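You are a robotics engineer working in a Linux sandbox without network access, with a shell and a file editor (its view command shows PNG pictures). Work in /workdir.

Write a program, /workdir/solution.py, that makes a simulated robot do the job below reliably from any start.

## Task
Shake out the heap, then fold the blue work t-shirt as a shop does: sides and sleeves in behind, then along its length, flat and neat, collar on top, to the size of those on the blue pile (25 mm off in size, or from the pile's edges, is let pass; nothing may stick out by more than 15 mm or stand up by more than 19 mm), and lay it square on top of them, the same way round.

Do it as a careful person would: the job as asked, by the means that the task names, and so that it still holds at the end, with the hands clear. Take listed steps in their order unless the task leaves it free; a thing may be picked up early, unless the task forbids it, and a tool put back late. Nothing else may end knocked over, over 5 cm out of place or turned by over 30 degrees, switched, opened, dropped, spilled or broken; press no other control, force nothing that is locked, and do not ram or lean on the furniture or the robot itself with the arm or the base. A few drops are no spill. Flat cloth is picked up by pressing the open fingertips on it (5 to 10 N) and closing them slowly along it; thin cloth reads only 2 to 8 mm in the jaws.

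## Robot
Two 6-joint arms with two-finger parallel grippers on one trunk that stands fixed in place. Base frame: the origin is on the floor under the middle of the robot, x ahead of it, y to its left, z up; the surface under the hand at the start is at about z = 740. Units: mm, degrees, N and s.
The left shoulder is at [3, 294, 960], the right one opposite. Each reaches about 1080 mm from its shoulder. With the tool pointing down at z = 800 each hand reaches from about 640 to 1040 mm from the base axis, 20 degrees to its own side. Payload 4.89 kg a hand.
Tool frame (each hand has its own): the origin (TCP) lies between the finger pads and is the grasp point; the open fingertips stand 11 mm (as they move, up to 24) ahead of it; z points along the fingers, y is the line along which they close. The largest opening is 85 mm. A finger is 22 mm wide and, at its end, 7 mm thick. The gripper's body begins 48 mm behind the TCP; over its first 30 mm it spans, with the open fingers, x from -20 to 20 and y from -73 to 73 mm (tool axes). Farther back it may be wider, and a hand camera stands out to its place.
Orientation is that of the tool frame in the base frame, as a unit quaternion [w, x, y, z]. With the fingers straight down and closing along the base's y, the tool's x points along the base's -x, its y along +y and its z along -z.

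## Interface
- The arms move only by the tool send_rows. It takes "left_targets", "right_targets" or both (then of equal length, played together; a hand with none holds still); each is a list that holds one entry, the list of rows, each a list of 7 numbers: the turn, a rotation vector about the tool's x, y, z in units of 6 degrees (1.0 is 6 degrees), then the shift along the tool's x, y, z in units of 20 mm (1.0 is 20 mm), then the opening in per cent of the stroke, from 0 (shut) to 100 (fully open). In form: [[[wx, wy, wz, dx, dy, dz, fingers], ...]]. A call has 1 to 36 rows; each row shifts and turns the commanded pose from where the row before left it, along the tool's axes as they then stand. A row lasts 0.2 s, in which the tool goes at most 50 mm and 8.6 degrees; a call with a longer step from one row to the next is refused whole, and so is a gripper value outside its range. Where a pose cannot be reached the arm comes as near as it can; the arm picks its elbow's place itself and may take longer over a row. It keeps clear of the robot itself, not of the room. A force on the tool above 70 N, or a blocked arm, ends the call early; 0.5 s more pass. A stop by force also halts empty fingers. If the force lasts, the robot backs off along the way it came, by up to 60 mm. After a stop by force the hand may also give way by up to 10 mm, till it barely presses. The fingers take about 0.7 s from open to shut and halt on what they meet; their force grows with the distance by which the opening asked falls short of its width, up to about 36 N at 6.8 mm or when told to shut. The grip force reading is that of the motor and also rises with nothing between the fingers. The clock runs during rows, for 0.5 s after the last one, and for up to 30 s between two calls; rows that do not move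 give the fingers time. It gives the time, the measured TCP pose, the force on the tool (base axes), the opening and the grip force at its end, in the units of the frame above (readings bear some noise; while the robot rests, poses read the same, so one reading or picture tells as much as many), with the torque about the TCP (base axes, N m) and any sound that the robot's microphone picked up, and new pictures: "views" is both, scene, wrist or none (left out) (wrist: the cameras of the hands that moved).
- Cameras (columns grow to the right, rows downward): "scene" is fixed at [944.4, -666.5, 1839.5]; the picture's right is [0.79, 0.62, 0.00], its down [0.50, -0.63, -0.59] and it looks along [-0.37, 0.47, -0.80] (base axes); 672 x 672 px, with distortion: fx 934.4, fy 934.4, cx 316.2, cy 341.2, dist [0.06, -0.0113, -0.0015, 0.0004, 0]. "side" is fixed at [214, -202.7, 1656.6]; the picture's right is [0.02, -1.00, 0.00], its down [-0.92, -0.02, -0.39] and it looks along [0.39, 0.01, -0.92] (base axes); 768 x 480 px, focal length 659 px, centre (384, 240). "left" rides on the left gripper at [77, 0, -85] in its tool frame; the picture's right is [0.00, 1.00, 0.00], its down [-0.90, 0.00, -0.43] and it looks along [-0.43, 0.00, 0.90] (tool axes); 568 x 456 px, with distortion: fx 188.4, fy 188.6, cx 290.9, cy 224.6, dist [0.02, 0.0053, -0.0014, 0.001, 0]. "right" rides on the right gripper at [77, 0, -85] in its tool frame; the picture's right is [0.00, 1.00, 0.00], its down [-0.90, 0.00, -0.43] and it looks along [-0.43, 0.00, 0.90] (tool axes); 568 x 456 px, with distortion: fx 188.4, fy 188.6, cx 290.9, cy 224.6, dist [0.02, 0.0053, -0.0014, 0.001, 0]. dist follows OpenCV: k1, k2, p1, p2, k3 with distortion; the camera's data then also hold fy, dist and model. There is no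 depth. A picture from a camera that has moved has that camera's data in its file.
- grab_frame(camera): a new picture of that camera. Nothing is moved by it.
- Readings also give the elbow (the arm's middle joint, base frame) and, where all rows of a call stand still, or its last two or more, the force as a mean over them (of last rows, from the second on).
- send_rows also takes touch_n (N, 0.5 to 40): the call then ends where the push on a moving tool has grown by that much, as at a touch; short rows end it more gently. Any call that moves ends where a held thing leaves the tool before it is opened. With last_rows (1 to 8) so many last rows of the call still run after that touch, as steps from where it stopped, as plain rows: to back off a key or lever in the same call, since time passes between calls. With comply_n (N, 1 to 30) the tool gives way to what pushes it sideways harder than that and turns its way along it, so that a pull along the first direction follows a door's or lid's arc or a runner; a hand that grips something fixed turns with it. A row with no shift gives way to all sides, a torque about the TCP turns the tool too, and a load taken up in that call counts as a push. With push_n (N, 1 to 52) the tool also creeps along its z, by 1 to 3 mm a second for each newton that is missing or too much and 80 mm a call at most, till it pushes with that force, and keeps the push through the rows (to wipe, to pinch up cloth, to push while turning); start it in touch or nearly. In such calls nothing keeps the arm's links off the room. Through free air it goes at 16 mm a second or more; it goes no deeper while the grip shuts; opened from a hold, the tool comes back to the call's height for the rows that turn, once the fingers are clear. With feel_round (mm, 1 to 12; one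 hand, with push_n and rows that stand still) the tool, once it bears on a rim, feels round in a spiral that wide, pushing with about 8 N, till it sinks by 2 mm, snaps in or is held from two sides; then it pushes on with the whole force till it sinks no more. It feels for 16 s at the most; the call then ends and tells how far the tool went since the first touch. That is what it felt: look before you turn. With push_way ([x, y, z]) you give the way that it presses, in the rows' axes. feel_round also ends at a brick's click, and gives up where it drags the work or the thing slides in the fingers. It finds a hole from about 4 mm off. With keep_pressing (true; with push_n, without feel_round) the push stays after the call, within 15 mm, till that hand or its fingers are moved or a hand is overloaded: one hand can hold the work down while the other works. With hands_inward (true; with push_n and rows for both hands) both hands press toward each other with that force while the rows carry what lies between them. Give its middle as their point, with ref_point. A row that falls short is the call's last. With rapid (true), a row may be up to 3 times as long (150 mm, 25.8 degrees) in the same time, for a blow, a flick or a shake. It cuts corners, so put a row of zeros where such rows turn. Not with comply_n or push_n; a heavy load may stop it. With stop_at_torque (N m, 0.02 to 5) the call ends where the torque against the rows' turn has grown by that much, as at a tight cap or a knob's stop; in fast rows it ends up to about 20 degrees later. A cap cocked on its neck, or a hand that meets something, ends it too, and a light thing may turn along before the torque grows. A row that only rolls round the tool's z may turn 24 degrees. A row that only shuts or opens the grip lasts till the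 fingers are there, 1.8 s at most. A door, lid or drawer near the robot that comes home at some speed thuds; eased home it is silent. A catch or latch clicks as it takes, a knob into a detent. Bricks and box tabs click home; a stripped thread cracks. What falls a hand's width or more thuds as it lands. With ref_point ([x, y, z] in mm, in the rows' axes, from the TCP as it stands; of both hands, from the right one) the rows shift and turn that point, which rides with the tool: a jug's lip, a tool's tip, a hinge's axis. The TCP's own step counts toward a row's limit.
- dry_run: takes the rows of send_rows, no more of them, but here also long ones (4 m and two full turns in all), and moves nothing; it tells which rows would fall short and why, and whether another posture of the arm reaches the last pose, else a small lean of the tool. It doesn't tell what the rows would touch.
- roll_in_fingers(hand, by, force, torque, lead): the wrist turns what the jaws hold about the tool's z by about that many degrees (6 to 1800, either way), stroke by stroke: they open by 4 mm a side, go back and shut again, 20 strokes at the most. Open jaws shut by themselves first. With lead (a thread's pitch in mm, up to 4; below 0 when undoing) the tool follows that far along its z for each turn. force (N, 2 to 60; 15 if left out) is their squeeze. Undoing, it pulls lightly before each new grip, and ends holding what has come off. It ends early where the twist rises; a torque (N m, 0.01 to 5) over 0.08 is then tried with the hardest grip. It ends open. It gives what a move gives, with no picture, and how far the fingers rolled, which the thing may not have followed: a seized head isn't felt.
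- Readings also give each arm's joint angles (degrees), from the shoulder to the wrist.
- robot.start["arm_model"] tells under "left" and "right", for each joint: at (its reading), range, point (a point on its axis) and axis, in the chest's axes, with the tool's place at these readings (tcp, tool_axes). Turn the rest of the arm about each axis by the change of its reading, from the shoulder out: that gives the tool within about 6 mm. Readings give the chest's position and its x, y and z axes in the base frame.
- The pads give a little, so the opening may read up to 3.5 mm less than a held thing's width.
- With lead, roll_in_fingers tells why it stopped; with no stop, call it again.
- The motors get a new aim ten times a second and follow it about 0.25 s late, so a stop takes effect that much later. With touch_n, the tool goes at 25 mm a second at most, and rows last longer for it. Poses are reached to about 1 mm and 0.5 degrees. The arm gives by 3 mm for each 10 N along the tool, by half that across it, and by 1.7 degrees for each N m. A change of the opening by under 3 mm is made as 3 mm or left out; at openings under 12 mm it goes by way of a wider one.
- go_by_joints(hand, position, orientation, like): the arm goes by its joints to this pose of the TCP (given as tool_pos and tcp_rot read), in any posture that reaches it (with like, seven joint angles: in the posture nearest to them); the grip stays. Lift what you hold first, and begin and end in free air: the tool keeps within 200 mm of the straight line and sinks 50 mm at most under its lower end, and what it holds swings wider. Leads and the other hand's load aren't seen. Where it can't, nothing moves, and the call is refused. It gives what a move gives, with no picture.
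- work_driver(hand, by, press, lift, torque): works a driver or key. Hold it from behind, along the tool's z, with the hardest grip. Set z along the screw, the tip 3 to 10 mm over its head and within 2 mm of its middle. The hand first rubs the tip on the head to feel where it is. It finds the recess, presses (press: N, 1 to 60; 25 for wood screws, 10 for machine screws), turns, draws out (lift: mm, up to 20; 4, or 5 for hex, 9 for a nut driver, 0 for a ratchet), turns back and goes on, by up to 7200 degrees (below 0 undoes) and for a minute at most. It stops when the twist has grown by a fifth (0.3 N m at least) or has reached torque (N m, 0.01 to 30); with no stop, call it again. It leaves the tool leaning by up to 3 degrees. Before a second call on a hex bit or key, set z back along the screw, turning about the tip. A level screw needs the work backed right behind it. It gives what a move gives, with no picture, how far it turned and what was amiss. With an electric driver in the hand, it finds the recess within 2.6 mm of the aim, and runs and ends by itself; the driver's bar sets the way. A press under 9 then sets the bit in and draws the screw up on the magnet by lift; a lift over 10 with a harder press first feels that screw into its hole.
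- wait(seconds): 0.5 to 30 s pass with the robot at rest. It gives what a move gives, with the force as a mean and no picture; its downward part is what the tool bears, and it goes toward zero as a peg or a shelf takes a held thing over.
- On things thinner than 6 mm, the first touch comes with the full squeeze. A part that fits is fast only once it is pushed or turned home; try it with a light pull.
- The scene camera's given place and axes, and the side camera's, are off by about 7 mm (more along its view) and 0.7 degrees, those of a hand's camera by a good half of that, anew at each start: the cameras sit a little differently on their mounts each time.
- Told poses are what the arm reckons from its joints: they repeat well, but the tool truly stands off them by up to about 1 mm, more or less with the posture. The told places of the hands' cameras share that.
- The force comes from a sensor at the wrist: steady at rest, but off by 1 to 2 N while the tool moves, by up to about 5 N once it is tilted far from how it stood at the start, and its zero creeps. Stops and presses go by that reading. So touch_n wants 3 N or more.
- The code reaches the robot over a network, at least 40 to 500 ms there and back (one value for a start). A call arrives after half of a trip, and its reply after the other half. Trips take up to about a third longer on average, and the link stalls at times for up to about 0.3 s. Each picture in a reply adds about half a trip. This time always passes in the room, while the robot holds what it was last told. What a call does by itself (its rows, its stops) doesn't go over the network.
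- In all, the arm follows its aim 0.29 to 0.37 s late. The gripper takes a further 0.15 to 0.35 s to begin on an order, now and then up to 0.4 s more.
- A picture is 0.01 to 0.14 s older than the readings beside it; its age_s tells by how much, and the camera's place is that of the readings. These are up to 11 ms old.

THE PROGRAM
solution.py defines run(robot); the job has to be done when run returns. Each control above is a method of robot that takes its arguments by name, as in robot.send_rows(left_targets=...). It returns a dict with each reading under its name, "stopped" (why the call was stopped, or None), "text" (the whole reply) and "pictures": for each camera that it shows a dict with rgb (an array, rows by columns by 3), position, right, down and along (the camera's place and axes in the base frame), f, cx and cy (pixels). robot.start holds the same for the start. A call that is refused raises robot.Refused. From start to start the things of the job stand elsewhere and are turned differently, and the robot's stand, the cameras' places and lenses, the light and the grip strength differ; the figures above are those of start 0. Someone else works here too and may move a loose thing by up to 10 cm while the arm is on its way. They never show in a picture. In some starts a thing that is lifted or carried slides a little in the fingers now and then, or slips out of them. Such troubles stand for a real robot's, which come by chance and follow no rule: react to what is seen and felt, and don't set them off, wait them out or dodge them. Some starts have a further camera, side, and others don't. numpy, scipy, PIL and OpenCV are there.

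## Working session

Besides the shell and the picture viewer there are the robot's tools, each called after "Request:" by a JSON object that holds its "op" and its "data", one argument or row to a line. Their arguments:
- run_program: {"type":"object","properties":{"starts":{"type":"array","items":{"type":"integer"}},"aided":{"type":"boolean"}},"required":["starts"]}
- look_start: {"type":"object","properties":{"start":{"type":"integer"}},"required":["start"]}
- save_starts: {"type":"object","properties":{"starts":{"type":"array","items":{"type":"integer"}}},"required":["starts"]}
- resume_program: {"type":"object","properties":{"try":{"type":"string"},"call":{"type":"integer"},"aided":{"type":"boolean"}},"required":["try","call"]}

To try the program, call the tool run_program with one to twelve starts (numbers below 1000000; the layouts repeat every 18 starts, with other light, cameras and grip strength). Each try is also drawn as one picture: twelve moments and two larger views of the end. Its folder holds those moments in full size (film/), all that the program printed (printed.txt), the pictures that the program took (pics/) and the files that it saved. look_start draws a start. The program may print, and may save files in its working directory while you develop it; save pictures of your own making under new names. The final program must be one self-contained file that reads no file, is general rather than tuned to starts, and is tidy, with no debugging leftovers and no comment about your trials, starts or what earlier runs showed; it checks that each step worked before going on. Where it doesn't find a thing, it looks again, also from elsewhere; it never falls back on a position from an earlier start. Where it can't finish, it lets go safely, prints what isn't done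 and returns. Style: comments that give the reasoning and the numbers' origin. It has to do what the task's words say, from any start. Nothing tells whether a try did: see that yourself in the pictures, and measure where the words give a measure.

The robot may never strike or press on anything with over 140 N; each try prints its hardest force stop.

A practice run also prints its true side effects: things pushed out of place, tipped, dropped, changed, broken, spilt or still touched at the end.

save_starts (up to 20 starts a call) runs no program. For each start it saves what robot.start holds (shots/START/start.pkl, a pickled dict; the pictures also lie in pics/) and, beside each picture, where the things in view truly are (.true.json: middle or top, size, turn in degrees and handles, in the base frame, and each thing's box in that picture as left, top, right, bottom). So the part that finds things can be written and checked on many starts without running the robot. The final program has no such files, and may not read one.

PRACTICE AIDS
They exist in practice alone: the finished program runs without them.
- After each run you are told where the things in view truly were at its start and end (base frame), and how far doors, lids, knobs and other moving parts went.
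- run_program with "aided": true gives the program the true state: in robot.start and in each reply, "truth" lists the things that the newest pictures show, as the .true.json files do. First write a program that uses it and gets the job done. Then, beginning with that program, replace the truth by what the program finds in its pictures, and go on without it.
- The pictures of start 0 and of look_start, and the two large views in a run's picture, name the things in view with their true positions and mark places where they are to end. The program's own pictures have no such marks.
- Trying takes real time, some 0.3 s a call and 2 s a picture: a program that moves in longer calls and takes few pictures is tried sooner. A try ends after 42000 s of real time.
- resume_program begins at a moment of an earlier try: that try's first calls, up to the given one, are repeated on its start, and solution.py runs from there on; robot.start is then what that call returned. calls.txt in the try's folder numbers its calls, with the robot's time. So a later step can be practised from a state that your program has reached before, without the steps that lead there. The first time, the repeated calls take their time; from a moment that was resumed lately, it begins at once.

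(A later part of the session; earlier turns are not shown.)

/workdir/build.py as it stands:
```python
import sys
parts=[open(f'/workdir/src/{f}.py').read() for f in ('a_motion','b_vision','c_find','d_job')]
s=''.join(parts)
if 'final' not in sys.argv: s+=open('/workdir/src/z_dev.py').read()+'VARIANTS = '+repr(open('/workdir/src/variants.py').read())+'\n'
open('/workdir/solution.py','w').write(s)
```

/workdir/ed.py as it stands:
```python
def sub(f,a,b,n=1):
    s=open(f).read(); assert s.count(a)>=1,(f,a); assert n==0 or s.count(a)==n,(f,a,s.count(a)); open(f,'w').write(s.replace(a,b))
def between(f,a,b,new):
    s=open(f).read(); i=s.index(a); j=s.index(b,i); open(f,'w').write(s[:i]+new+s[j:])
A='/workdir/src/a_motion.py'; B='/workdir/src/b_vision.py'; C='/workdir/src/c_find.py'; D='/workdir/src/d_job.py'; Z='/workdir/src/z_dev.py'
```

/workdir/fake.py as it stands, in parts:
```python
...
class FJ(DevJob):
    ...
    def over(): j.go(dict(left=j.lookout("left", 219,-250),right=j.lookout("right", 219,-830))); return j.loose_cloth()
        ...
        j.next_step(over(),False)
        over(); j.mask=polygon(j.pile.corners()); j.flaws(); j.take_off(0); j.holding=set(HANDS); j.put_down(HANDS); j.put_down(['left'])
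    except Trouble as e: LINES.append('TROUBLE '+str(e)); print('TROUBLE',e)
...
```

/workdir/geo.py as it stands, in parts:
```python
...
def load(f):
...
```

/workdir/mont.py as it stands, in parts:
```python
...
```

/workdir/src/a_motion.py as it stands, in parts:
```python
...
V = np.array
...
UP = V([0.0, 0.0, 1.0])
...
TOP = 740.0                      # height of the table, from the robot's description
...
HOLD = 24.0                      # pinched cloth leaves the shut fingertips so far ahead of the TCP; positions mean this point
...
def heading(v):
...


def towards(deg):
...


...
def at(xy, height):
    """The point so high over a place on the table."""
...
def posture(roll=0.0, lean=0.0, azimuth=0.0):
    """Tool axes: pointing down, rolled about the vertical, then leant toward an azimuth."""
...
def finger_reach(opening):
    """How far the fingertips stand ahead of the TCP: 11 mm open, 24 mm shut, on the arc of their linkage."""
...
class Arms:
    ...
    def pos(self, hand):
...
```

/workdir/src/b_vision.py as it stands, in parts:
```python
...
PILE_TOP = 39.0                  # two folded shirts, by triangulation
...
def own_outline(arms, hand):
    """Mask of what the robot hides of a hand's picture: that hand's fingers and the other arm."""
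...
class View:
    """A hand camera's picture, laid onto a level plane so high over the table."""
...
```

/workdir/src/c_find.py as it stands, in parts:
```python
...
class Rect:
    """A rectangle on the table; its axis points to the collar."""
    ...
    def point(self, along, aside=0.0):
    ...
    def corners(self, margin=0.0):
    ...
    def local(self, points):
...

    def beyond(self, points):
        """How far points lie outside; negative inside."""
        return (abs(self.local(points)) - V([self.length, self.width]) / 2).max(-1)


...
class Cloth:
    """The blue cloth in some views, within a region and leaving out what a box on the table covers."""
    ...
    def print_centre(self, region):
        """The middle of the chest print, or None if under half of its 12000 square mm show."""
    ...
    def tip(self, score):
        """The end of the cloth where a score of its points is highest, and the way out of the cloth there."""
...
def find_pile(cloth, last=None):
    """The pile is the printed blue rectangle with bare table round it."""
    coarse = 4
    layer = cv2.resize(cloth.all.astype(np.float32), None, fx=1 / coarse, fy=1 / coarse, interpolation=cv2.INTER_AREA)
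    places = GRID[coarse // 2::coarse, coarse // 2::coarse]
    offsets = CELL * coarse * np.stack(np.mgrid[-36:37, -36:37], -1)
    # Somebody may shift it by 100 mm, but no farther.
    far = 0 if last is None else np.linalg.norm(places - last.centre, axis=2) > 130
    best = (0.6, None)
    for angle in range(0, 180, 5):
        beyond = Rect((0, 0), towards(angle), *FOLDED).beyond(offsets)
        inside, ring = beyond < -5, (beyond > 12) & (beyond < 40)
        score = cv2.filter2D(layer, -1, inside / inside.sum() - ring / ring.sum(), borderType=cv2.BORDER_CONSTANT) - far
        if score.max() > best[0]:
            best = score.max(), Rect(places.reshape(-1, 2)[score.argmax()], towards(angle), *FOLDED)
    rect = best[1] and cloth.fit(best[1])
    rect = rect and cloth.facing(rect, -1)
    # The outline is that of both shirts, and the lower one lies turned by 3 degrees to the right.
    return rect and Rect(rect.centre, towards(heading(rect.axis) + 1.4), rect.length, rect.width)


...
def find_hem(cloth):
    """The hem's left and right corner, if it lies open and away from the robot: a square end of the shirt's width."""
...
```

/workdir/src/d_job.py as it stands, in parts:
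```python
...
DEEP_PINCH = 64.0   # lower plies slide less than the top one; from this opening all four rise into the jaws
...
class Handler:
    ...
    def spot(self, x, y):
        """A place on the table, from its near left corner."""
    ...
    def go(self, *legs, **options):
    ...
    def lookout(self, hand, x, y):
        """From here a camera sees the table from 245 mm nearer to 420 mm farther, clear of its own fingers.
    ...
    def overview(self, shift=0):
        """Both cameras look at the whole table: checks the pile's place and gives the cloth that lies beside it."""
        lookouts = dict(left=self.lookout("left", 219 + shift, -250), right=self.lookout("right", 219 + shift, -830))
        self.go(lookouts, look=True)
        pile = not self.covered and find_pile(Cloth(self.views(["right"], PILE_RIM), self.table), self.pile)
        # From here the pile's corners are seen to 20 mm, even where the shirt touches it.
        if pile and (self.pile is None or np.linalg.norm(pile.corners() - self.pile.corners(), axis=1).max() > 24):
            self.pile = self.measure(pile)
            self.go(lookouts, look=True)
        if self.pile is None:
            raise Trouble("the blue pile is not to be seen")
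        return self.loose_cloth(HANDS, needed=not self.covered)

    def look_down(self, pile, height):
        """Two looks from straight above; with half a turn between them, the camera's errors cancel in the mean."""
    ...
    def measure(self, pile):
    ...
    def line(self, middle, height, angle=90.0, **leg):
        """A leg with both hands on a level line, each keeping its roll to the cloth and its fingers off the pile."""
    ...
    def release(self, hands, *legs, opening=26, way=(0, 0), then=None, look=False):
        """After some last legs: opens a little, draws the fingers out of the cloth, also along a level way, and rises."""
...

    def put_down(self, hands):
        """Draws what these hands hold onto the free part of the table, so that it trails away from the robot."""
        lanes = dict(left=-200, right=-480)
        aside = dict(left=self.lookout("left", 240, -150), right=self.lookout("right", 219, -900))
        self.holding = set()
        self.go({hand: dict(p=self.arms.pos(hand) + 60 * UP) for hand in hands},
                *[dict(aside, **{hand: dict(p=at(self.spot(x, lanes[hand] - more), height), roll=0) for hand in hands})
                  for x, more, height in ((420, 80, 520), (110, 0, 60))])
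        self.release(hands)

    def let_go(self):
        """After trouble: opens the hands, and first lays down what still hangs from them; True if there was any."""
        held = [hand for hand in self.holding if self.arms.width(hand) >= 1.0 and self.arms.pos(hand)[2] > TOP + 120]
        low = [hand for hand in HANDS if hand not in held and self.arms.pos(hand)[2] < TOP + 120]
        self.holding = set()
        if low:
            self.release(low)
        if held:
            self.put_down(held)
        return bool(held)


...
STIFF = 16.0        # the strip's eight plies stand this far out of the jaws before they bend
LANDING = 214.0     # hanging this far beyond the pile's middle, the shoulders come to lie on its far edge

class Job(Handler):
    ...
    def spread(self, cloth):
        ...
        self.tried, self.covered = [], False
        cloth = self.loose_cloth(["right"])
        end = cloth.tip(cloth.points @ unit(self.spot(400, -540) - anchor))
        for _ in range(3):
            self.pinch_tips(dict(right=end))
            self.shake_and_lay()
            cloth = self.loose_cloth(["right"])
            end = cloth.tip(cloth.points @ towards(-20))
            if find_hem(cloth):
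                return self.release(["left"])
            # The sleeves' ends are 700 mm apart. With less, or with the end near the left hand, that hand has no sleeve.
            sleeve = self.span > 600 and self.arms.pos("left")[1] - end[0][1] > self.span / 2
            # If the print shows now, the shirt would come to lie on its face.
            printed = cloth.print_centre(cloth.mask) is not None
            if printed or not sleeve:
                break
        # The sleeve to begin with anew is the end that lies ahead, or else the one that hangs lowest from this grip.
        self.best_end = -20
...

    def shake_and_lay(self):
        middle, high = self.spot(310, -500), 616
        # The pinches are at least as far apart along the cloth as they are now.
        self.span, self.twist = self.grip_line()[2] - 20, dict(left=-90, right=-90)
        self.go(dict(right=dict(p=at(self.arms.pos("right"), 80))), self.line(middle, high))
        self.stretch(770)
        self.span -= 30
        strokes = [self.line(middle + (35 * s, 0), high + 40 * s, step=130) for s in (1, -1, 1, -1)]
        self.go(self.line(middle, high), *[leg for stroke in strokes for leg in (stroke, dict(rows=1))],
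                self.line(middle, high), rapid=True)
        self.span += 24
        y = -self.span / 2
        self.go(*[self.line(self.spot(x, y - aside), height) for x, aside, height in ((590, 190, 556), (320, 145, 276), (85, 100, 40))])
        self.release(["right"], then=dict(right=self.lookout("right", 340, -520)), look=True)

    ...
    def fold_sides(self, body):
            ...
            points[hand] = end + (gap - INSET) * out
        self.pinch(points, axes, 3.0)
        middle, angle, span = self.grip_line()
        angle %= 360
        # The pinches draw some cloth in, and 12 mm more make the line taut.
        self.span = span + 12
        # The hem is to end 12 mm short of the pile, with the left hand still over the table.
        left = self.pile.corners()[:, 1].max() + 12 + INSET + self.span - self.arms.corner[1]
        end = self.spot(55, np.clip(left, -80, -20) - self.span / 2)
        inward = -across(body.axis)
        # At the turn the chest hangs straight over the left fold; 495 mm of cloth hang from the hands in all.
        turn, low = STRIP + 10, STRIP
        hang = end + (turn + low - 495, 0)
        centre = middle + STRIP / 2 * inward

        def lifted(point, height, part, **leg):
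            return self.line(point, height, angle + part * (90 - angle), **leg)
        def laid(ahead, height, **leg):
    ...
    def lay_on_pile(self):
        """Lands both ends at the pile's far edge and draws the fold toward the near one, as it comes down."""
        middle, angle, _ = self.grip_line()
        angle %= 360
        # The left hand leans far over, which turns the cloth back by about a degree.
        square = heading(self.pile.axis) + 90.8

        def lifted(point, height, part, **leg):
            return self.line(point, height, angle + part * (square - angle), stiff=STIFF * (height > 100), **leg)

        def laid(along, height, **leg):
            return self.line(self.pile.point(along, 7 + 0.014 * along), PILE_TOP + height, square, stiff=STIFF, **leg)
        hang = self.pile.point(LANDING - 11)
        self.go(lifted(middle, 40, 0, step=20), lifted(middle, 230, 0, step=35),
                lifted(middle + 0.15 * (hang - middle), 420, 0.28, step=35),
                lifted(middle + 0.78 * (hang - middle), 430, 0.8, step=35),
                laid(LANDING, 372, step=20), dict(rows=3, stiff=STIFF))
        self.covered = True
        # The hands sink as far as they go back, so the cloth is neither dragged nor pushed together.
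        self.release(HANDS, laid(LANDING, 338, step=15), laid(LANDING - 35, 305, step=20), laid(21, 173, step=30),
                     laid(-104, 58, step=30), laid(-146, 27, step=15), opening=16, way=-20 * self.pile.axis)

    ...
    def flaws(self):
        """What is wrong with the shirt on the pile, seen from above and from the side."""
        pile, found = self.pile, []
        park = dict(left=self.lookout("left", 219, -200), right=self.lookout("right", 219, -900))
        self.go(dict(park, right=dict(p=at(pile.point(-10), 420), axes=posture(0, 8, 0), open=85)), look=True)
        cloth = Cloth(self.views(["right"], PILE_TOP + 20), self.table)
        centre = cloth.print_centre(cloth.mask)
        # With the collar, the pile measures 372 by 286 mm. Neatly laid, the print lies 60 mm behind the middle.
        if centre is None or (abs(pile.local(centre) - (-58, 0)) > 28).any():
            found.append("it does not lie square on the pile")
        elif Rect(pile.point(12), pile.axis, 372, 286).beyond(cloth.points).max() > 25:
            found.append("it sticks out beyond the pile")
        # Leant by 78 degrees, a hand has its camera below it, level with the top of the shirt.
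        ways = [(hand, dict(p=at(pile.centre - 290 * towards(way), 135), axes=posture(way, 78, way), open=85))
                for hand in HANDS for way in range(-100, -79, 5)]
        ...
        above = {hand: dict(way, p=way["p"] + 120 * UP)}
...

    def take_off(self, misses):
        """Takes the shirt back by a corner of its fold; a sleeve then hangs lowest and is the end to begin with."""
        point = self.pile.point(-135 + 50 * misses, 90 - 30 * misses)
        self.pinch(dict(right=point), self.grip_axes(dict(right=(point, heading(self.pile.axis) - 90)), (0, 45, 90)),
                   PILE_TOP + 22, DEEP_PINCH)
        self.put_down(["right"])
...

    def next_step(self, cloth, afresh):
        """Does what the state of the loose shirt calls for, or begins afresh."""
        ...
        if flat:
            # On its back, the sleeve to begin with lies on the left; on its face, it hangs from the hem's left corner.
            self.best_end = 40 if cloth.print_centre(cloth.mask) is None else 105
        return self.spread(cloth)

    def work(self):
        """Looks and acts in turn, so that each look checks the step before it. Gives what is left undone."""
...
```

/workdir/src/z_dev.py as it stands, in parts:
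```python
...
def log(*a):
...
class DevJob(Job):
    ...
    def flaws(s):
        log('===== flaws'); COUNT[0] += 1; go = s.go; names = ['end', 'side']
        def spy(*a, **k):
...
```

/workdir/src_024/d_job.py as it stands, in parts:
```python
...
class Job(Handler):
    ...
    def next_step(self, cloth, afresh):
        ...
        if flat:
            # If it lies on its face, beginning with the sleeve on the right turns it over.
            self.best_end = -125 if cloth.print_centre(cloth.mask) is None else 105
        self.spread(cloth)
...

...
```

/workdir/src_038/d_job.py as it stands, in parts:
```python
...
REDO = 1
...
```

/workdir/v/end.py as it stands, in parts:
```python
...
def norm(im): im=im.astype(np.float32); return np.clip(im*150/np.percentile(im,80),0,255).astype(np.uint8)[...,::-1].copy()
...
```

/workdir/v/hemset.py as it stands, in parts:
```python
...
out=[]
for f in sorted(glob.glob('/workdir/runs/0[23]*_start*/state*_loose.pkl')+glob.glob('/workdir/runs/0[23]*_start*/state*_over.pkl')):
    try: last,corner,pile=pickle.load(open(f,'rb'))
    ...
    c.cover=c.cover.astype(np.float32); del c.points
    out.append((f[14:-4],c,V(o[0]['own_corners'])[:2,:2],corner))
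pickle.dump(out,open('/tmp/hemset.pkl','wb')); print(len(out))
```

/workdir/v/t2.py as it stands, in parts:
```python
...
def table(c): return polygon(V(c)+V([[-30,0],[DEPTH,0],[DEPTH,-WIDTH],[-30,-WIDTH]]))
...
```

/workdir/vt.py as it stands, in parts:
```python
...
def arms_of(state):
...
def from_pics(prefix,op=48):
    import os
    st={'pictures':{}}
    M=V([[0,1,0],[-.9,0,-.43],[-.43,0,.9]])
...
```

Request:
{"op": "run_program", "data": {
  "starts": [72,74,83,84,92,96,97,99,105,107,88,77],
  "aided": true
}}

```text
start 72: the program ran to its end; ended at 19 s after 5 calls; force stops 0; side effects: none; picture: runs/040_start72/film.png
truly, at the start (base frame, mm): blue work t-shirt middle [522.0, -169.0, 780.0], its own corners (two of the hem, then the upper outer ends) [[414.0, -121.0, 742.0], [540.0, -155.0, 741.0], [390.0, -234.0, 741.0], [477.0, -79.0, 741.0]], the middle of its top edge [639.0, -238.0, 745.0], 13% lying open; folded blue work t-shirt middle [537.0, -450.0, 769.0], turned -95.0 degrees; folded blue work t-shirt middle [541.0, -464.0, 749.0], turned -98.0 degrees
truly, at the end (base frame, mm): blue work t-shirt middle [522.0, -169.0, 780.0], its own corners (two of the hem, then the upper outer ends) [[414.0, -121.0, 742.0], [540.0, -155.0, 741.0], [390.0, -234.0, 741.0], [477.0, -79.0, 741.0]], the middle of its top edge [639.0, -238.0, 745.0], 13% lying open

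start 74: the program ran to its end; ended at 18 s after 5 calls; force stops 0; side effects: none; picture: runs/040_start74/film.png
truly, at the start (base frame, mm): blue work t-shirt middle [492.0, 78.0, 780.0], its own corners (two of the hem, then the upper outer ends) [[373.0, 85.0, 742.0], [503.0, 97.0, 742.0], [391.0, -29.0, 741.0], [418.0, 146.0, 741.0]], the middle of its top edge [625.0, 54.0, 745.0], 13% lying open; folded blue work t-shirt middle [409.0, -303.0, 769.0], turned -94.0 degrees; folded blue work t-shirt middle [414.0, -316.0, 749.0], turned -96.0 degrees
truly, at the end (base frame, mm): blue work t-shirt middle [492.0, 78.0, 780.0], its own corners (two of the hem, then the upper outer ends) [[373.0, 85.0, 742.0], [503.0, 97.0, 742.0], [391.0, -29.0, 741.0], [418.0, 146.0, 741.0]], the middle of its top edge [625.0, 54.0, 745.0], 13% lying open

start 83: the program ran to its end; ended at 17 s after 5 calls; force stops 0; side effects: none; picture: runs/040_start83/film.png
truly, at the start (base frame, mm): blue work t-shirt middle [454.0, -151.0, 780.0], its own corners (two of the hem, then the upper outer ends) [[335.0, -158.0, 742.0], [463.0, -131.0, 742.0], [366.0, -269.0, 741.0], [372.0, -92.0, 741.0]], the middle of its top edge [589.0, -159.0, 745.0], 13% lying open; folded blue work t-shirt middle [439.0, -493.0, 769.0], turned -89.0 degrees; folded blue work t-shirt middle [445.0, -500.0, 749.0], turned -92.0 degrees
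truly, at the end (base frame, mm): blue work t-shirt middle [454.0, -151.0, 780.0], its own corners (two of the hem, then the upper outer ends) [[335.0, -158.0, 742.0], [463.0, -131.0, 742.0], [366.0, -269.0, 741.0], [372.0, -92.0, 741.0]], the middle of its top edge [589.0, -159.0, 745.0], 13% lying open

start 84: the program ran to its end; ended at 16 s after 5 calls; force stops 0; side effects: none; picture: runs/040_start84/film.png
truly, at the start (base frame, mm): blue work t-shirt middle [471.0, -233.0, 780.0], its own corners (two of the hem, then the upper outer ends) [[359.0, -273.0, 742.0], [474.0, -211.0, 742.0], [420.0, -371.0, 741.0], [376.0, -199.0, 741.0]], the middle of its top edge [603.0, -203.0, 745.0], 13% lying open; folded blue work t-shirt middle [446.0, -572.0, 769.0], turned -87.0 degrees; folded blue work t-shirt middle [451.0, -578.0, 749.0], turned -90.0 degrees
truly, at the end (base frame, mm): blue work t-shirt middle [471.0, -233.0, 780.0], its own corners (two of the hem, then the upper outer ends) [[359.0, -273.0, 742.0], [474.0, -211.0, 742.0], [420.0, -371.0, 741.0], [376.0, -199.0, 741.0]], the middle of its top edge [603.0, -203.0, 745.0], 13% lying open

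start 92: the program ran to its end; ended at 18 s after 5 calls; force stops 0; side effects: none; picture: runs/040_start92/film.png
truly, at the start (base frame, mm): blue work t-shirt middle [492.0, 78.0, 780.0], its own corners (two of the hem, then the upper outer ends) [[373.0, 85.0, 742.0], [503.0, 97.0, 742.0], [391.0, -29.0, 741.0], [418.0, 146.0, 741.0]], the middle of its top edge [625.0, 54.0, 745.0], 13% lying open; folded blue work t-shirt middle [409.0, -303.0, 769.0], turned -94.0 degrees; folded blue work t-shirt middle [414.0, -316.0, 749.0], turned -96.0 degrees
truly, at the end (base frame, mm): blue work t-shirt middle [492.0, 78.0, 780.0], its own corners (two of the hem, then the upper outer ends) [[373.0, 85.0, 742.0], [503.0, 97.0, 742.0], [391.0, -29.0, 741.0], [418.0, 146.0, 741.0]], the middle of its top edge [625.0, 54.0, 745.0], 13% lying open

start 96: the program ran to its end; ended at 19 s after 5 calls; force stops 0; side effects: none; picture: runs/040_start96/film.png
truly, at the start (base frame, mm): blue work t-shirt middle [679.0, 20.0, 780.0], its own corners (two of the hem, then the upper outer ends) [[562.0, 46.0, 742.0], [692.0, 37.0, 741.0], [562.0, -70.0, 741.0], [616.0, 99.0, 741.0]], the middle of its top edge [806.0, -24.0, 745.0], 13% lying open; folded blue work t-shirt middle [629.0, -303.0, 769.0], turned -95.0 degrees; folded blue work t-shirt middle [633.0, -317.0, 749.0], turned -98.0 degrees
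truly, at the end (base frame, mm): blue work t-shirt middle [679.0, 20.0, 780.0], its own corners (two of the hem, then the upper outer ends) [[562.0, 46.0, 742.0], [692.0, 37.0, 741.0], [562.0, -70.0, 741.0], [616.0, 99.0, 741.0]], the middle of its top edge [806.0, -24.0, 745.0], 13% lying open

start 97: the program ran to its end; ended at 18 s after 5 calls; force stops 0; side effects: none; picture: runs/040_start97/film.png
truly, at the start (base frame, mm): blue work t-shirt middle [612.0, -193.0, 780.0], its own corners (two of the hem, then the upper outer ends) [[494.0, -180.0, 742.0], [624.0, -175.0, 742.0], [506.0, -295.0, 741.0], [541.0, -121.0, 741.0]], the middle of its top edge [745.0, -223.0, 745.0], 13% lying open; folded blue work t-shirt middle [541.0, -549.0, 769.0], turned -102.0 degrees; folded blue work t-shirt middle [542.0, -555.0, 749.0], turned -105.0 degrees
truly, at the end (base frame, mm): blue work t-shirt middle [612.0, -193.0, 780.0], its own corners (two of the hem, then the upper outer ends) [[494.0, -180.0, 742.0], [624.0, -175.0, 742.0], [506.0, -295.0, 741.0], [541.0, -121.0, 741.0]], the middle of its top edge [745.0, -223.0, 745.0], 13% lying open

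start 99: the program ran to its end; ended at 19 s after 5 calls; force stops 0; side effects: none; picture: runs/040_start99/film.png
truly, at the start (base frame, mm): blue work t-shirt middle [551.0, -105.0, 780.0], its own corners (two of the hem, then the upper outer ends) [[436.0, -74.0, 742.0], [565.0, -88.0, 741.0], [430.0, -190.0, 741.0], [491.0, -23.0, 741.0]], the middle of its top edge [677.0, -154.0, 745.0], 13% lying open; folded blue work t-shirt middle [523.0, -349.0, 769.0], turned -87.0 degrees; folded blue work t-shirt middle [528.0, -354.0, 749.0], turned -89.0 degrees
truly, at the end (base frame, mm): blue work t-shirt middle [551.0, -105.0, 780.0], its own corners (two of the hem, then the upper outer ends) [[436.0, -74.0, 742.0], [565.0, -88.0, 741.0], [430.0, -190.0, 741.0], [491.0, -23.0, 741.0]], the middle of its top edge [677.0, -154.0, 745.0], 13% lying open

start 105: the program ran to its end; ended at 19 s after 5 calls; force stops 0; side effects: none; picture: runs/040_start105/film.png
truly, at the start (base frame, mm): blue work t-shirt middle [564.0, -80.0, 780.0], its own corners (two of the hem, then the upper outer ends) [[453.0, -38.0, 742.0], [580.0, -65.0, 742.0], [435.0, -152.0, 741.0], [513.0, 7.0, 741.0]], the middle of its top edge [684.0, -143.0, 745.0], 13% lying open; folded blue work t-shirt middle [516.0, -371.0, 769.0], turned -98.0 degrees; folded blue work t-shirt middle [519.0, -383.0, 749.0], turned -100.0 degrees
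truly, at the end (base frame, mm): blue work t-shirt middle [564.0, -80.0, 780.0], its own corners (two of the hem, then the upper outer ends) [[453.0, -38.0, 742.0], [580.0, -65.0, 742.0], [435.0, -152.0, 741.0], [513.0, 7.0, 741.0]], the middle of its top edge [684.0, -143.0, 745.0], 13% lying open

start 107: the program ran to its end; ended at 21 s after 5 calls; force stops 0; side effects: none; picture: runs/040_start107/film.png
truly, at the start (base frame, mm): blue work t-shirt middle [664.0, 1.0, 780.0], its own corners (two of the hem, then the upper outer ends) [[557.0, 53.0, 742.0], [681.0, 14.0, 742.0], [529.0, -59.0, 741.0], [621.0, 93.0, 741.0]], the middle of its top edge [778.0, -72.0, 745.0], 13% lying open; folded blue work t-shirt middle [627.0, -258.0, 769.0], turned -99.0 degrees; folded blue work t-shirt middle [630.0, -268.0, 749.0], turned -102.0 degrees
truly, at the end (base frame, mm): blue work t-shirt middle [664.0, 1.0, 780.0], its own corners (two of the hem, then the upper outer ends) [[557.0, 53.0, 742.0], [681.0, 14.0, 742.0], [529.0, -59.0, 741.0], [621.0, 93.0, 741.0]], the middle of its top edge [778.0, -72.0, 745.0], 13% lying open

start 88: the program ran to its end; ended at 18 s after 5 calls; force stops 0; side effects: none; picture: runs/040_start88/film.png
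truly, at the start (base frame, mm): blue work t-shirt middle [489.0, -77.0, 780.0], its own corners (two of the hem, then the upper outer ends) [[373.0, -47.0, 742.0], [503.0, -60.0, 742.0], [369.0, -163.0, 741.0], [428.0, 4.0, 741.0]], the middle of its top edge [615.0, -125.0, 745.0], 13% lying open; folded blue work t-shirt middle [465.0, -510.0, 769.0], turned -86.0 degrees; folded blue work t-shirt middle [470.0, -514.0, 749.0], turned -89.0 degrees
truly, at the end (base frame, mm): blue work t-shirt middle [489.0, -77.0, 780.0], its own corners (two of the hem, then the upper outer ends) [[373.0, -47.0, 742.0], [503.0, -60.0, 742.0], [369.0, -163.0, 741.0], [428.0, 4.0, 741.0]], the middle of its top edge [615.0, -125.0, 745.0], 13% lying open

start 77: the program ran to its end; ended at 17 s after 5 calls; force stops 0; side effects: none; picture: runs/040_start77/film.png
truly, at the start (base frame, mm): blue work t-shirt middle [532.0, -194.0, 780.0], its own corners (two of the hem, then the upper outer ends) [[413.0, -200.0, 742.0], [541.0, -174.0, 741.0], [444.0, -312.0, 741.0], [450.0, -134.0, 741.0]], the middle of its top edge [667.0, -202.0, 745.0], 13% lying open; folded blue work t-shirt middle [530.0, -496.0, 769.0], turned -88.0 degrees; folded blue work t-shirt middle [536.0, -502.0, 749.0], turned -91.0 degrees
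truly, at the end (base frame, mm): blue work t-shirt middle [532.0, -194.0, 780.0], its own corners (two of the hem, then the upper outer ends) [[413.0, -200.0, 742.0], [541.0, -174.0, 741.0], [444.0, -312.0, 741.0], [450.0, -134.0, 741.0]], the middle of its top edge [667.0, -202.0, 745.0], 13% lying open
```

```bash
cd /workdir; grep -h -E "reach|leant|Traceback" runs/040*/log.txt | cut -c1-150 | head; grep -h -e "-- rows" runs/040*/log.txt | python -c "
import sys,re,numpy as np
print(np.min([[int(x) for x in re.search(r\"'room': (-?\d+), 'limits': (-?\d+), 'arms': (-?\d+)\",l).groups()] for l in sys.stdin],0))"; python - <<'E'
import sys; sys.path.insert(0,'/workdir')
from vt import *
from v.t2 import TAB,PIL
E=[]
for f in sorted(glob.glob('/workdir/runs/040_start*/cal.pkl')):
    st=int(f.split('start')[1].split('/')[0]); q=PIL[st%18]; R_=Rect(q[:2],towards(q[2]+90),1,1)
    got,p=pickle.load(open(f,'rb')); e=V([[*R_.local(r['centre']),heading(r['axis'])-q[2]-90,r['length'],r['width']] for r in got+[p]]); E.append(e)
print(np.mean(E,0)); print(np.std(E,0))
t=json.load(open(glob.glob('/workdir/shots/6/pics/*scene*.true.json')[0])); 
for o in (t if isinstance(t,list) else sum([v for v in t.values() if isinstance(v,list)],[])):
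    if isinstance(o,dict) and 'folded' in o.get('name',''): print(o)
E
```

```text
[ 16  96 241]
[[-13.2  -4.6  -0.1 344.  273.6]
 [ -8.1  -3.8   1.  342.8 275.4]
 [ -9.1   0.3   1.  343.3 275.9]
 [ -8.6  -1.8   1.  343.  275.7]]
[[3.4 3.7 0.5 2.  1.9]
 [3.4 3.5 0.5 3.  3.4]
 [2.8 3.3 0.5 3.1 3.3]
 [1.  1.4 0.5 3.  3.3]]
{'name': 'folded blue work t-shirt', 'centre': [629.0, -303.0, 769.0], 'size': [286.0, 372.0, 20.0], 'yaw': -95.0, 'tilt': 0, 'foot_top_z': [760.0, 779.0], 'box': [314, 517, 676, 701]}
{'name': 'folded blue work t-shirt', 'centre': [633.0, -317.0, 749.0], 'size': [286.0, 372.0, 20.0], 'yaw': -98.0, 'tilt': 0, 'foot_top_z': [736.0, 762.0]}
```

```bash
cd /workdir && grep -B1 -h NEAR runs/040*/log.txt | cut -c1-120 | head -8; python - <<'E'
import sys,re; sys.path.insert(0,'/workdir')
from vt import *
from v.t2 import table
out={}
for f in sorted(glob.glob('/workdir/runs/0[23]*_start*/state*_loose.pkl')):
    if int(f[14:17])<24: continue
    last,corner,pile=pickle.load(open(f,'rb'))
    o=[o for o in last.get('truth') or [] if o['name']=='blue work t-shirt']
    A=arms_of(last); p=Rect(**pile)
    if not o or A.pos('left')[2]>TOP+200: continue
    c=Cloth([View(last['pictures']['right'],own_outline(A,'right'),3)],table(corner),p)
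    if find_hem(c): continue
    n=int(f.split('state')[1][:2]); L=open(f.rsplit('/',1)[0]+'/log.txt').read(); L=L[:L.index(f'LOOSE {n} ')]
    ys=[float(m.split()[1]) for m in re.findall(r'(?:left|right) \[([^\]]*)\] err',L)[-4:-2]]; span=ys[0]-ys[1]
    if span<600: continue
    T=V(o[0]['own_corners']+[o[0]['neck']])[:,:2]; d=np.linalg.norm(T-A.pos('left')[:2],axis=1); k='h h S S n'.split()[d.argmin()]
    y=A.pos('left')[1]; x=c.points[:,0]
    out.setdefault(k+('' if n<6 else ' later'),[]).append([(y-c.tip(c.points@towards(a))[0][1])/span for a in (-20,-10)]+[(y-c.points[x>x.max()-60,1].mean())/span])
np.set_printoptions(precision=2)
for k,v in out.items(): print(k,len(v)); print(np.sort(V(v),0).T[:,:14])
E
```

```text
  -- rows 14 {'room': 16, 'limits': 141, 'arms': 376} lean {'left': 12, 'right': 10} cpu 1.2
     NEAR left rack row 0 ball 14 16 [ 385.2  -58.4 1264.9]
S 34
[[0.71 0.71 0.71 0.71 0.72 0.72 0.73 0.73 0.73 0.74 0.75 0.75 0.76 0.76]
 [0.68 0.69 0.7  0.7  0.7  0.71 0.71 0.72 0.72 0.72 0.73 0.73 0.74 0.74]
 [0.53 0.55 0.56 0.56 0.57 0.57 0.57 0.57 0.57 0.57 0.57 0.58 0.58 0.58]]
h later 20
[[0.44 0.49 0.5  0.53 0.56 0.56 0.57 0.6  0.61 0.64 0.64 0.65 0.69 0.74]
 [0.34 0.37 0.38 0.41 0.48 0.49 0.53 0.55 0.56 0.57 0.63 0.64 0.65 0.65]
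 [0.25 0.37 0.39 0.41 0.42 0.45 0.45 0.46 0.47 0.48 0.52 0.52 0.52 0.53]]
S later 11
[[0.48 0.57 0.58 0.59 0.6  0.61 0.63 0.64 0.74 0.75 0.78]
 [0.48 0.56 0.56 0.59 0.6  0.61 0.63 0.64 0.73 0.74 0.77]
 [0.44 0.47 0.49 0.49 0.49 0.49 0.53 0.6  0.61 0.61 0.62]]
n later 7
[[0.47 0.75 0.76 0.77 0.78 0.84 0.91]
 [0.47 0.75 0.76 0.77 0.77 0.84 0.91]
 [0.35 0.43 0.59 0.62 0.63 0.64 0.66]]
```

```bash
cd /workdir && python - <<'E'
from ed import *
sub(C,'''    # The outline is that of both shirts, and the lower one lies turned by 3 degrees to the right.
    return rect and Rect(rect.centre, towards(heading(rect.axis) + 1.4), rect.length, rect.width)
''','''    # The outline is that of both shirts, and the lower one shows by a few mm on the right.
    return rect and Rect(rect.point(0, 2), towards(heading(rect.axis) + 0.4), rect.length, rect.width)
''')
sub(C,'''    def beyond(self, points):''','''    def apart(self, other):
        return np.linalg.norm(self.corners() - other.corners(), axis=1).max() if other else np.inf

    def beyond(self, points):''')
between(D,"        # From here the pile's corners","        if self.pile is None:","""        # From here the pile's corners are seen to 20 mm; from close by to 12, even where the shirt touches it.
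        if pile and pile.apart(self.pile) > 20:
            pile = self.measure(pile)
            self.pile = pile if pile.apart(self.pile) > 12 else self.pile
            self.go(lookouts, look=True)
""")
between(D,"            if find_hem(cloth):\n                return self.release","    def shake_and_lay","""            # The sleeves' ends are 700 mm apart. With less, or with the far part near the left hand, it has no sleeve.
            far = cloth.points[cloth.points[:, 0] > cloth.points[:, 0].max() - 60].mean(0)
            if find_hem(cloth) or self.span < 600 or self.arms.pos("left")[1] - far[1] < 0.48 * self.span:
                break
        # If the hem is not open, a sleeve to begin with anew sticks out ahead.
        self.best_end = None if find_hem(cloth) else 10
        self.release(["left"])

""")
sub(D,'''            # On its back, the sleeve to begin with lies on the left; on its face, it hangs from the hem's left corner.
            self.best_end = 40 if''','''            # If it lies on its face, beginning with the sleeve on the right turns it over.
            self.best_end = -125 if''')
sub(D,'end = self.spot(55, np.clip','end = self.spot(70, np.clip')
sub(D,'''        # The left hand leans far over, which turns the cloth back by about a degree.
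        square = heading(self.pile.axis) + 90.8
''','''        square = heading(self.pile.axis) + 90
''')
sub(D,'self.pile.point(along, 7 + 0.014 * along)','self.pile.point(along)')
sub(D,'LANDING = 214.0','LANDING = 210.0'); sub(D,'LANDING - 11','LANDING - 10')
sub(D,'laid(21, 173','laid(17, 173'); sub(D,'laid(-104, 58, step=30), laid(-146, 27','laid(-108, 58, step=30), laid(-150, 27')
between(D,'        self.go(dict(park, right=dict(p=at(pile.point(-10)','        # Leant by 78','''        cloths = list(self.look_down(pile, PILE_TOP + 14))
        centres = [cloth.print_centre(cloth.mask) for cloth in cloths]
        extents = np.mean([np.percentile(pile.local(cloth.points), (0, 100), axis=0) for cloth in cloths], 0)
        # With its collar, a shirt on the pile measures 372 by 286 mm. Neatly laid, the print lies 60 mm behind the middle.
        if any(centre is None for centre in centres) or (abs(pile.local(np.mean(centres, 0)) - (-60, 0)) > 36).any():
            found.append("it does not lie square on the pile")
        elif (abs(extents - (9, 0)) - (186, 143)).max() > 25:
            found.append("it sticks out beyond the pile")
''')
between(D,'    def put_down(self, hands):','    def let_go','''    def shake(self, leg):
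        """Goes to a leg's places and flicks the hands up and down about them, twice."""
        def stroke(way):
            return dict({hand: dict(leg[hand], p=leg[hand]["p"] + way * V([35, 0, 40])) for hand in leg}, step=130)
        # Rapid rows cut corners unless a row of rest lies between them.
        self.go(leg, *[part for way in (1, -1, 1, -1) for part in (stroke(way), dict(rows=1))], leg, rapid=True)

    def put_down(self, hands):
        """Shakes what these hands hold and draws it onto the free part of the table, to trail away from the robot."""
        lanes = dict(left=-200, right=-480 if len(hands) == 2 else -340)
        aside = dict(left=self.lookout("left", 240, -120), right=self.lookout("right", 219, -900))

        def above(x, more, height):
            return {hand: dict(p=at(self.spot(x, lanes[hand] - more), height), roll=0) for hand in hands}
        self.holding = set()
        self.go({hand: dict(p=self.arms.pos(hand) + 60 * UP) for hand in hands}, dict(aside, **above(330, 200, 600)))
        self.shake(above(330, 200, 600))
        self.go(above(480, 140, 500), above(90, 80, 60))
        self.release(hands)

''')
sub(D,'''        strokes = [self.line(middle + (35 * s, 0), high + 40 * s, step=130) for s in (1, -1, 1, -1)]
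        self.go(self.line(middle, high), *[leg for stroke in strokes for leg in (stroke, dict(rows=1))],
                self.line(middle, high), rapid=True)
''','''        self.shake(self.line(middle, high))
''')
sub(D,'''(0, 45, 90)),
                   PILE_TOP + 22, DEEP_PINCH)''','''(0, 45, 90)),
                   PILE_TOP + 22)''')
sub(Z,"names = ['end', 'side']","names = ['end', 'end2', 'side']")
E
cat > src/variants.py <<'E'
ROUNDS = 8; REDO = 0
def top(job): return round([o for o in job.arms.last['truth'] if o['name'] == 'blue work t-shirt'][0]['top_z'] - 779)
def pat(job, kind):
    p = job.pile; ax = posture(heading(p.axis)); legs = []
    def w(al, sd, h, op, step): return dict(right=dict(p=at(p.point(al, sd), PILE_TOP + h - HOLD + finger_reach(op)), axes=ax, open=op), step=step)
    for sd in (75, -75):
        if kind == 0: legs += [w(-100, sd, 70, 70, 46), w(-100, sd, 16, 70, 20), dict(rows=1), w(-100, sd, 70, 70, 30)]
        if kind == 1: legs += [w(-150, sd, 70, 70, 46), w(-150, sd, 16, 70, 20), w(-168, sd, 16, 70, 9), w(-175, sd, 70, 70, 30)]
        if kind == 2: legs += [w(-40, sd, 70, 70, 46), w(-50, sd, 25, 70, 20), w(-185, sd, 25, 70, 20), w(-185, sd, 70, 70, 30)]
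    log('===== pat', kind); job.go(*legs)
def experiment(job):
    job.work()
    if not job.covered: return
    t = [top(job)]
    for kind in [(0, 2), (1, 0), (2, 1)][start % 3]:
        pat(job, kind); job.flaws(); t.append((kind, top(job)))
    print(t)
    job.take_off(0); job.next_step(job.overview(), False); print('hem', find_hem(job.overview()) is not None)
E
python build.py; sed -i 's/j.flaws(); j.take_off(0)/j.flaws(); exec(VARIANTS,globals()); [pat(j,k) for k in range(3)]; j.take_off(0)/' fake.py; (python fake.py 17 0 1 2 3 4 5 6 7 8 > /tmp/f1.txt 2>&1 & python fake.py 17 9 10 11 12 13 14 15 16 17 > /tmp/f2.txt 2>&1; wait); cat /tmp/f1.txt /tmp/f2.txt | grep -v shake_and | cut -c1-130
```

```text
0 clock 249.6 flat [  30. -350.] -10
    fold_sides      NEAR left rack row 13 ball 26 24 [ 356.1  -42.5 1084.2]
1 clock 246.2 flat [  15. -350.] -10
2 clock 256.7 flat [  90. -360.] -5
    flaws   -- rows 17 {'room': 50, 'limits': 1, 'arms': 101} lean {'left': 10, 'right': 78} cpu 0.1
    flaws   -- rows 18 {'room': 60, 'limits': 1, 'arms': 101} lean {'left': 12, 'right': 78} cpu 1.0
    pat   -- rows 28 {'room': 75, 'limits': 4, 'arms': 326} lean {'right': 12} cpu 0.1
    pat   -- rows 34 {'room': 53, 'limits': -31, 'arms': 269} lean {'right': 24} cpu 0.1
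    pat   -- rows 51 {'room': 46, 'limits': -40, 'arms': 260} lean {'right': 24} cpu 0.1
    take_off   -- rows 14 {'room': 89, 'limits': -8, 'arms': 342} lean {'right': 24} cpu 0.0
3 clock 249.0 flat [  15. -350.] -10
4 clock 250.2 flat [  30. -350.] -10
    pat   -- rows 24 {'room': 119, 'limits': 12, 'arms': 349} lean {'right': 12} cpu 0.0
    pat   -- rows 36 {'room': 108, 'limits': 8, 'arms': 332} lean {'right': 0} cpu 0.1
5 clock 252.2 flat [  45. -350.] -10
6 clock 246.4 flat [  15. -350.] -10
    spread   -- rows 5 {'room': 75, 'limits': 7, 'arms': 350} lean {'right': 6} cpu 0.0
nudged False -2.5987343329195483
7 clock 261.2 flat [  45. -350.] -10
    pat   -- rows 36 {'room': 88, 'limits': 15, 'arms': 359} lean {'right': 0} cpu 0.0
TROUBLE no way that is clear of the furniture
8 clock 183.2 flat [   0. -350.] -10
    flaws   -- rows 24 {'room': 6, 'limits': 197, 'arms': 410} lean {'right': 0} cpu 0.0
    flaws      NEAR right right row 23 ball 14 6 [  141.4 -1085.9  1317. ]
    flaws   -- rows 17 {'room': 6, 'limits': 20, 'arms': 187} lean {'left': 10, 'right': 78} cpu 0.1
    flaws      NEAR right right row 0 ball 14 6 [  141.4 -1085.9  1317. ]
    pat   -- rows 28 {'room': 2, 'limits': 85, 'arms': 412} lean {'right': 7} cpu 0.1
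    pat      NEAR right right row 21 ball 14 2 [   32.1 -1090.2  1107. ]
9 clock 250.6 flat [  30. -350.] -10
    fold_sides      NEAR left rack row 13 ball 26 24 [ 356.1  -42.5 1084.2]
10 clock 247.0 flat [   0. -350.] -10
    fold_sides      NEAR left rack row 13 ball 26 24 [ 356.1  -42.5 1084.2]
11 clock 252.0 flat [  60. -350.] -10
    pat   -- rows 28 {'room': 108, 'limits': 16, 'arms': 377} lean {'right': 7} cpu 0.0
    pat   -- rows 22 {'room': 108, 'limits': -9, 'arms': 272} lean {'right': 12} cpu 0.1
    pat   -- rows 36 {'room': 102, 'limits': -14, 'arms': 245} lean {'right': 12} cpu 0.1
12 clock 252.2 flat [  60. -320.] -10
    pat   -- rows 24 {'room': 119, 'limits': -2, 'arms': 289} lean {'right': 12} cpu 0.1
    pat   -- rows 36 {'room': 119, 'limits': -3, 'arms': 273} lean {'right': 0} cpu 0.1
13 clock 247.6 flat [  15. -350.] -10
14 clock 252.8 flat [  60. -360.] -5
    fold_sides      NEAR left rack row 13 ball 26 24 [ 356.1  -42.4 1084.2]
    flaws   -- rows 29 {'room': 64, 'limits': 10, 'arms': 317} lean {'left': 78, 'right': 10} cpu 0.1
    flaws   -- rows 27 {'room': 94, 'limits': 10, 'arms': 310} lean {'left': 78, 'right': 12} cpu 0.9
    pat   -- rows 24 {'room': 119, 'limits': 0, 'arms': 355} lean {'right': 12} cpu 0.1
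    pat   -- rows 36 {'room': 108, 'limits': -2, 'arms': 347} lean {'right': 0} cpu 0.1
15 clock 250.0 flat [  30. -350.] -10
    fold_sides      NEAR left rack row 13 ball 26 24 [ 356.1  -42.5 1084.2]
    pat   -- rows 22 {'room': 119, 'limits': 16, 'arms': 372} lean {'right': 0} cpu 0.0
    pat   -- rows 36 {'room': 120, 'limits': 12, 'arms': 362} lean {'right': 0} cpu 0.1
16 clock 250.2 flat [  60. -360.] -5
    pat   -- rows 22 {'room': 83, 'limits': -1, 'arms': 302} lean {'right': 12} cpu 0.1
    pat   -- rows 36 {'room': 80, 'limits': -3, 'arms': 282} lean {'right': 0} cpu 0.1
17 clock 249.2 flat [  15. -350.] -10
    fold_sides      NEAR left rack row 13 ball 26 24 [ 356.1  -42.5 1084.2]
    flaws   -- rows 27 {'room': 75, 'limits': -3, 'arms': 136} lean {'left': 12, 'right': 78} cpu 0.1
    flaws   -- rows 28 {'room': 63, 'limits': -3, 'arms': 123} lean {'left': 12, 'right': 78} cpu 1.1
```

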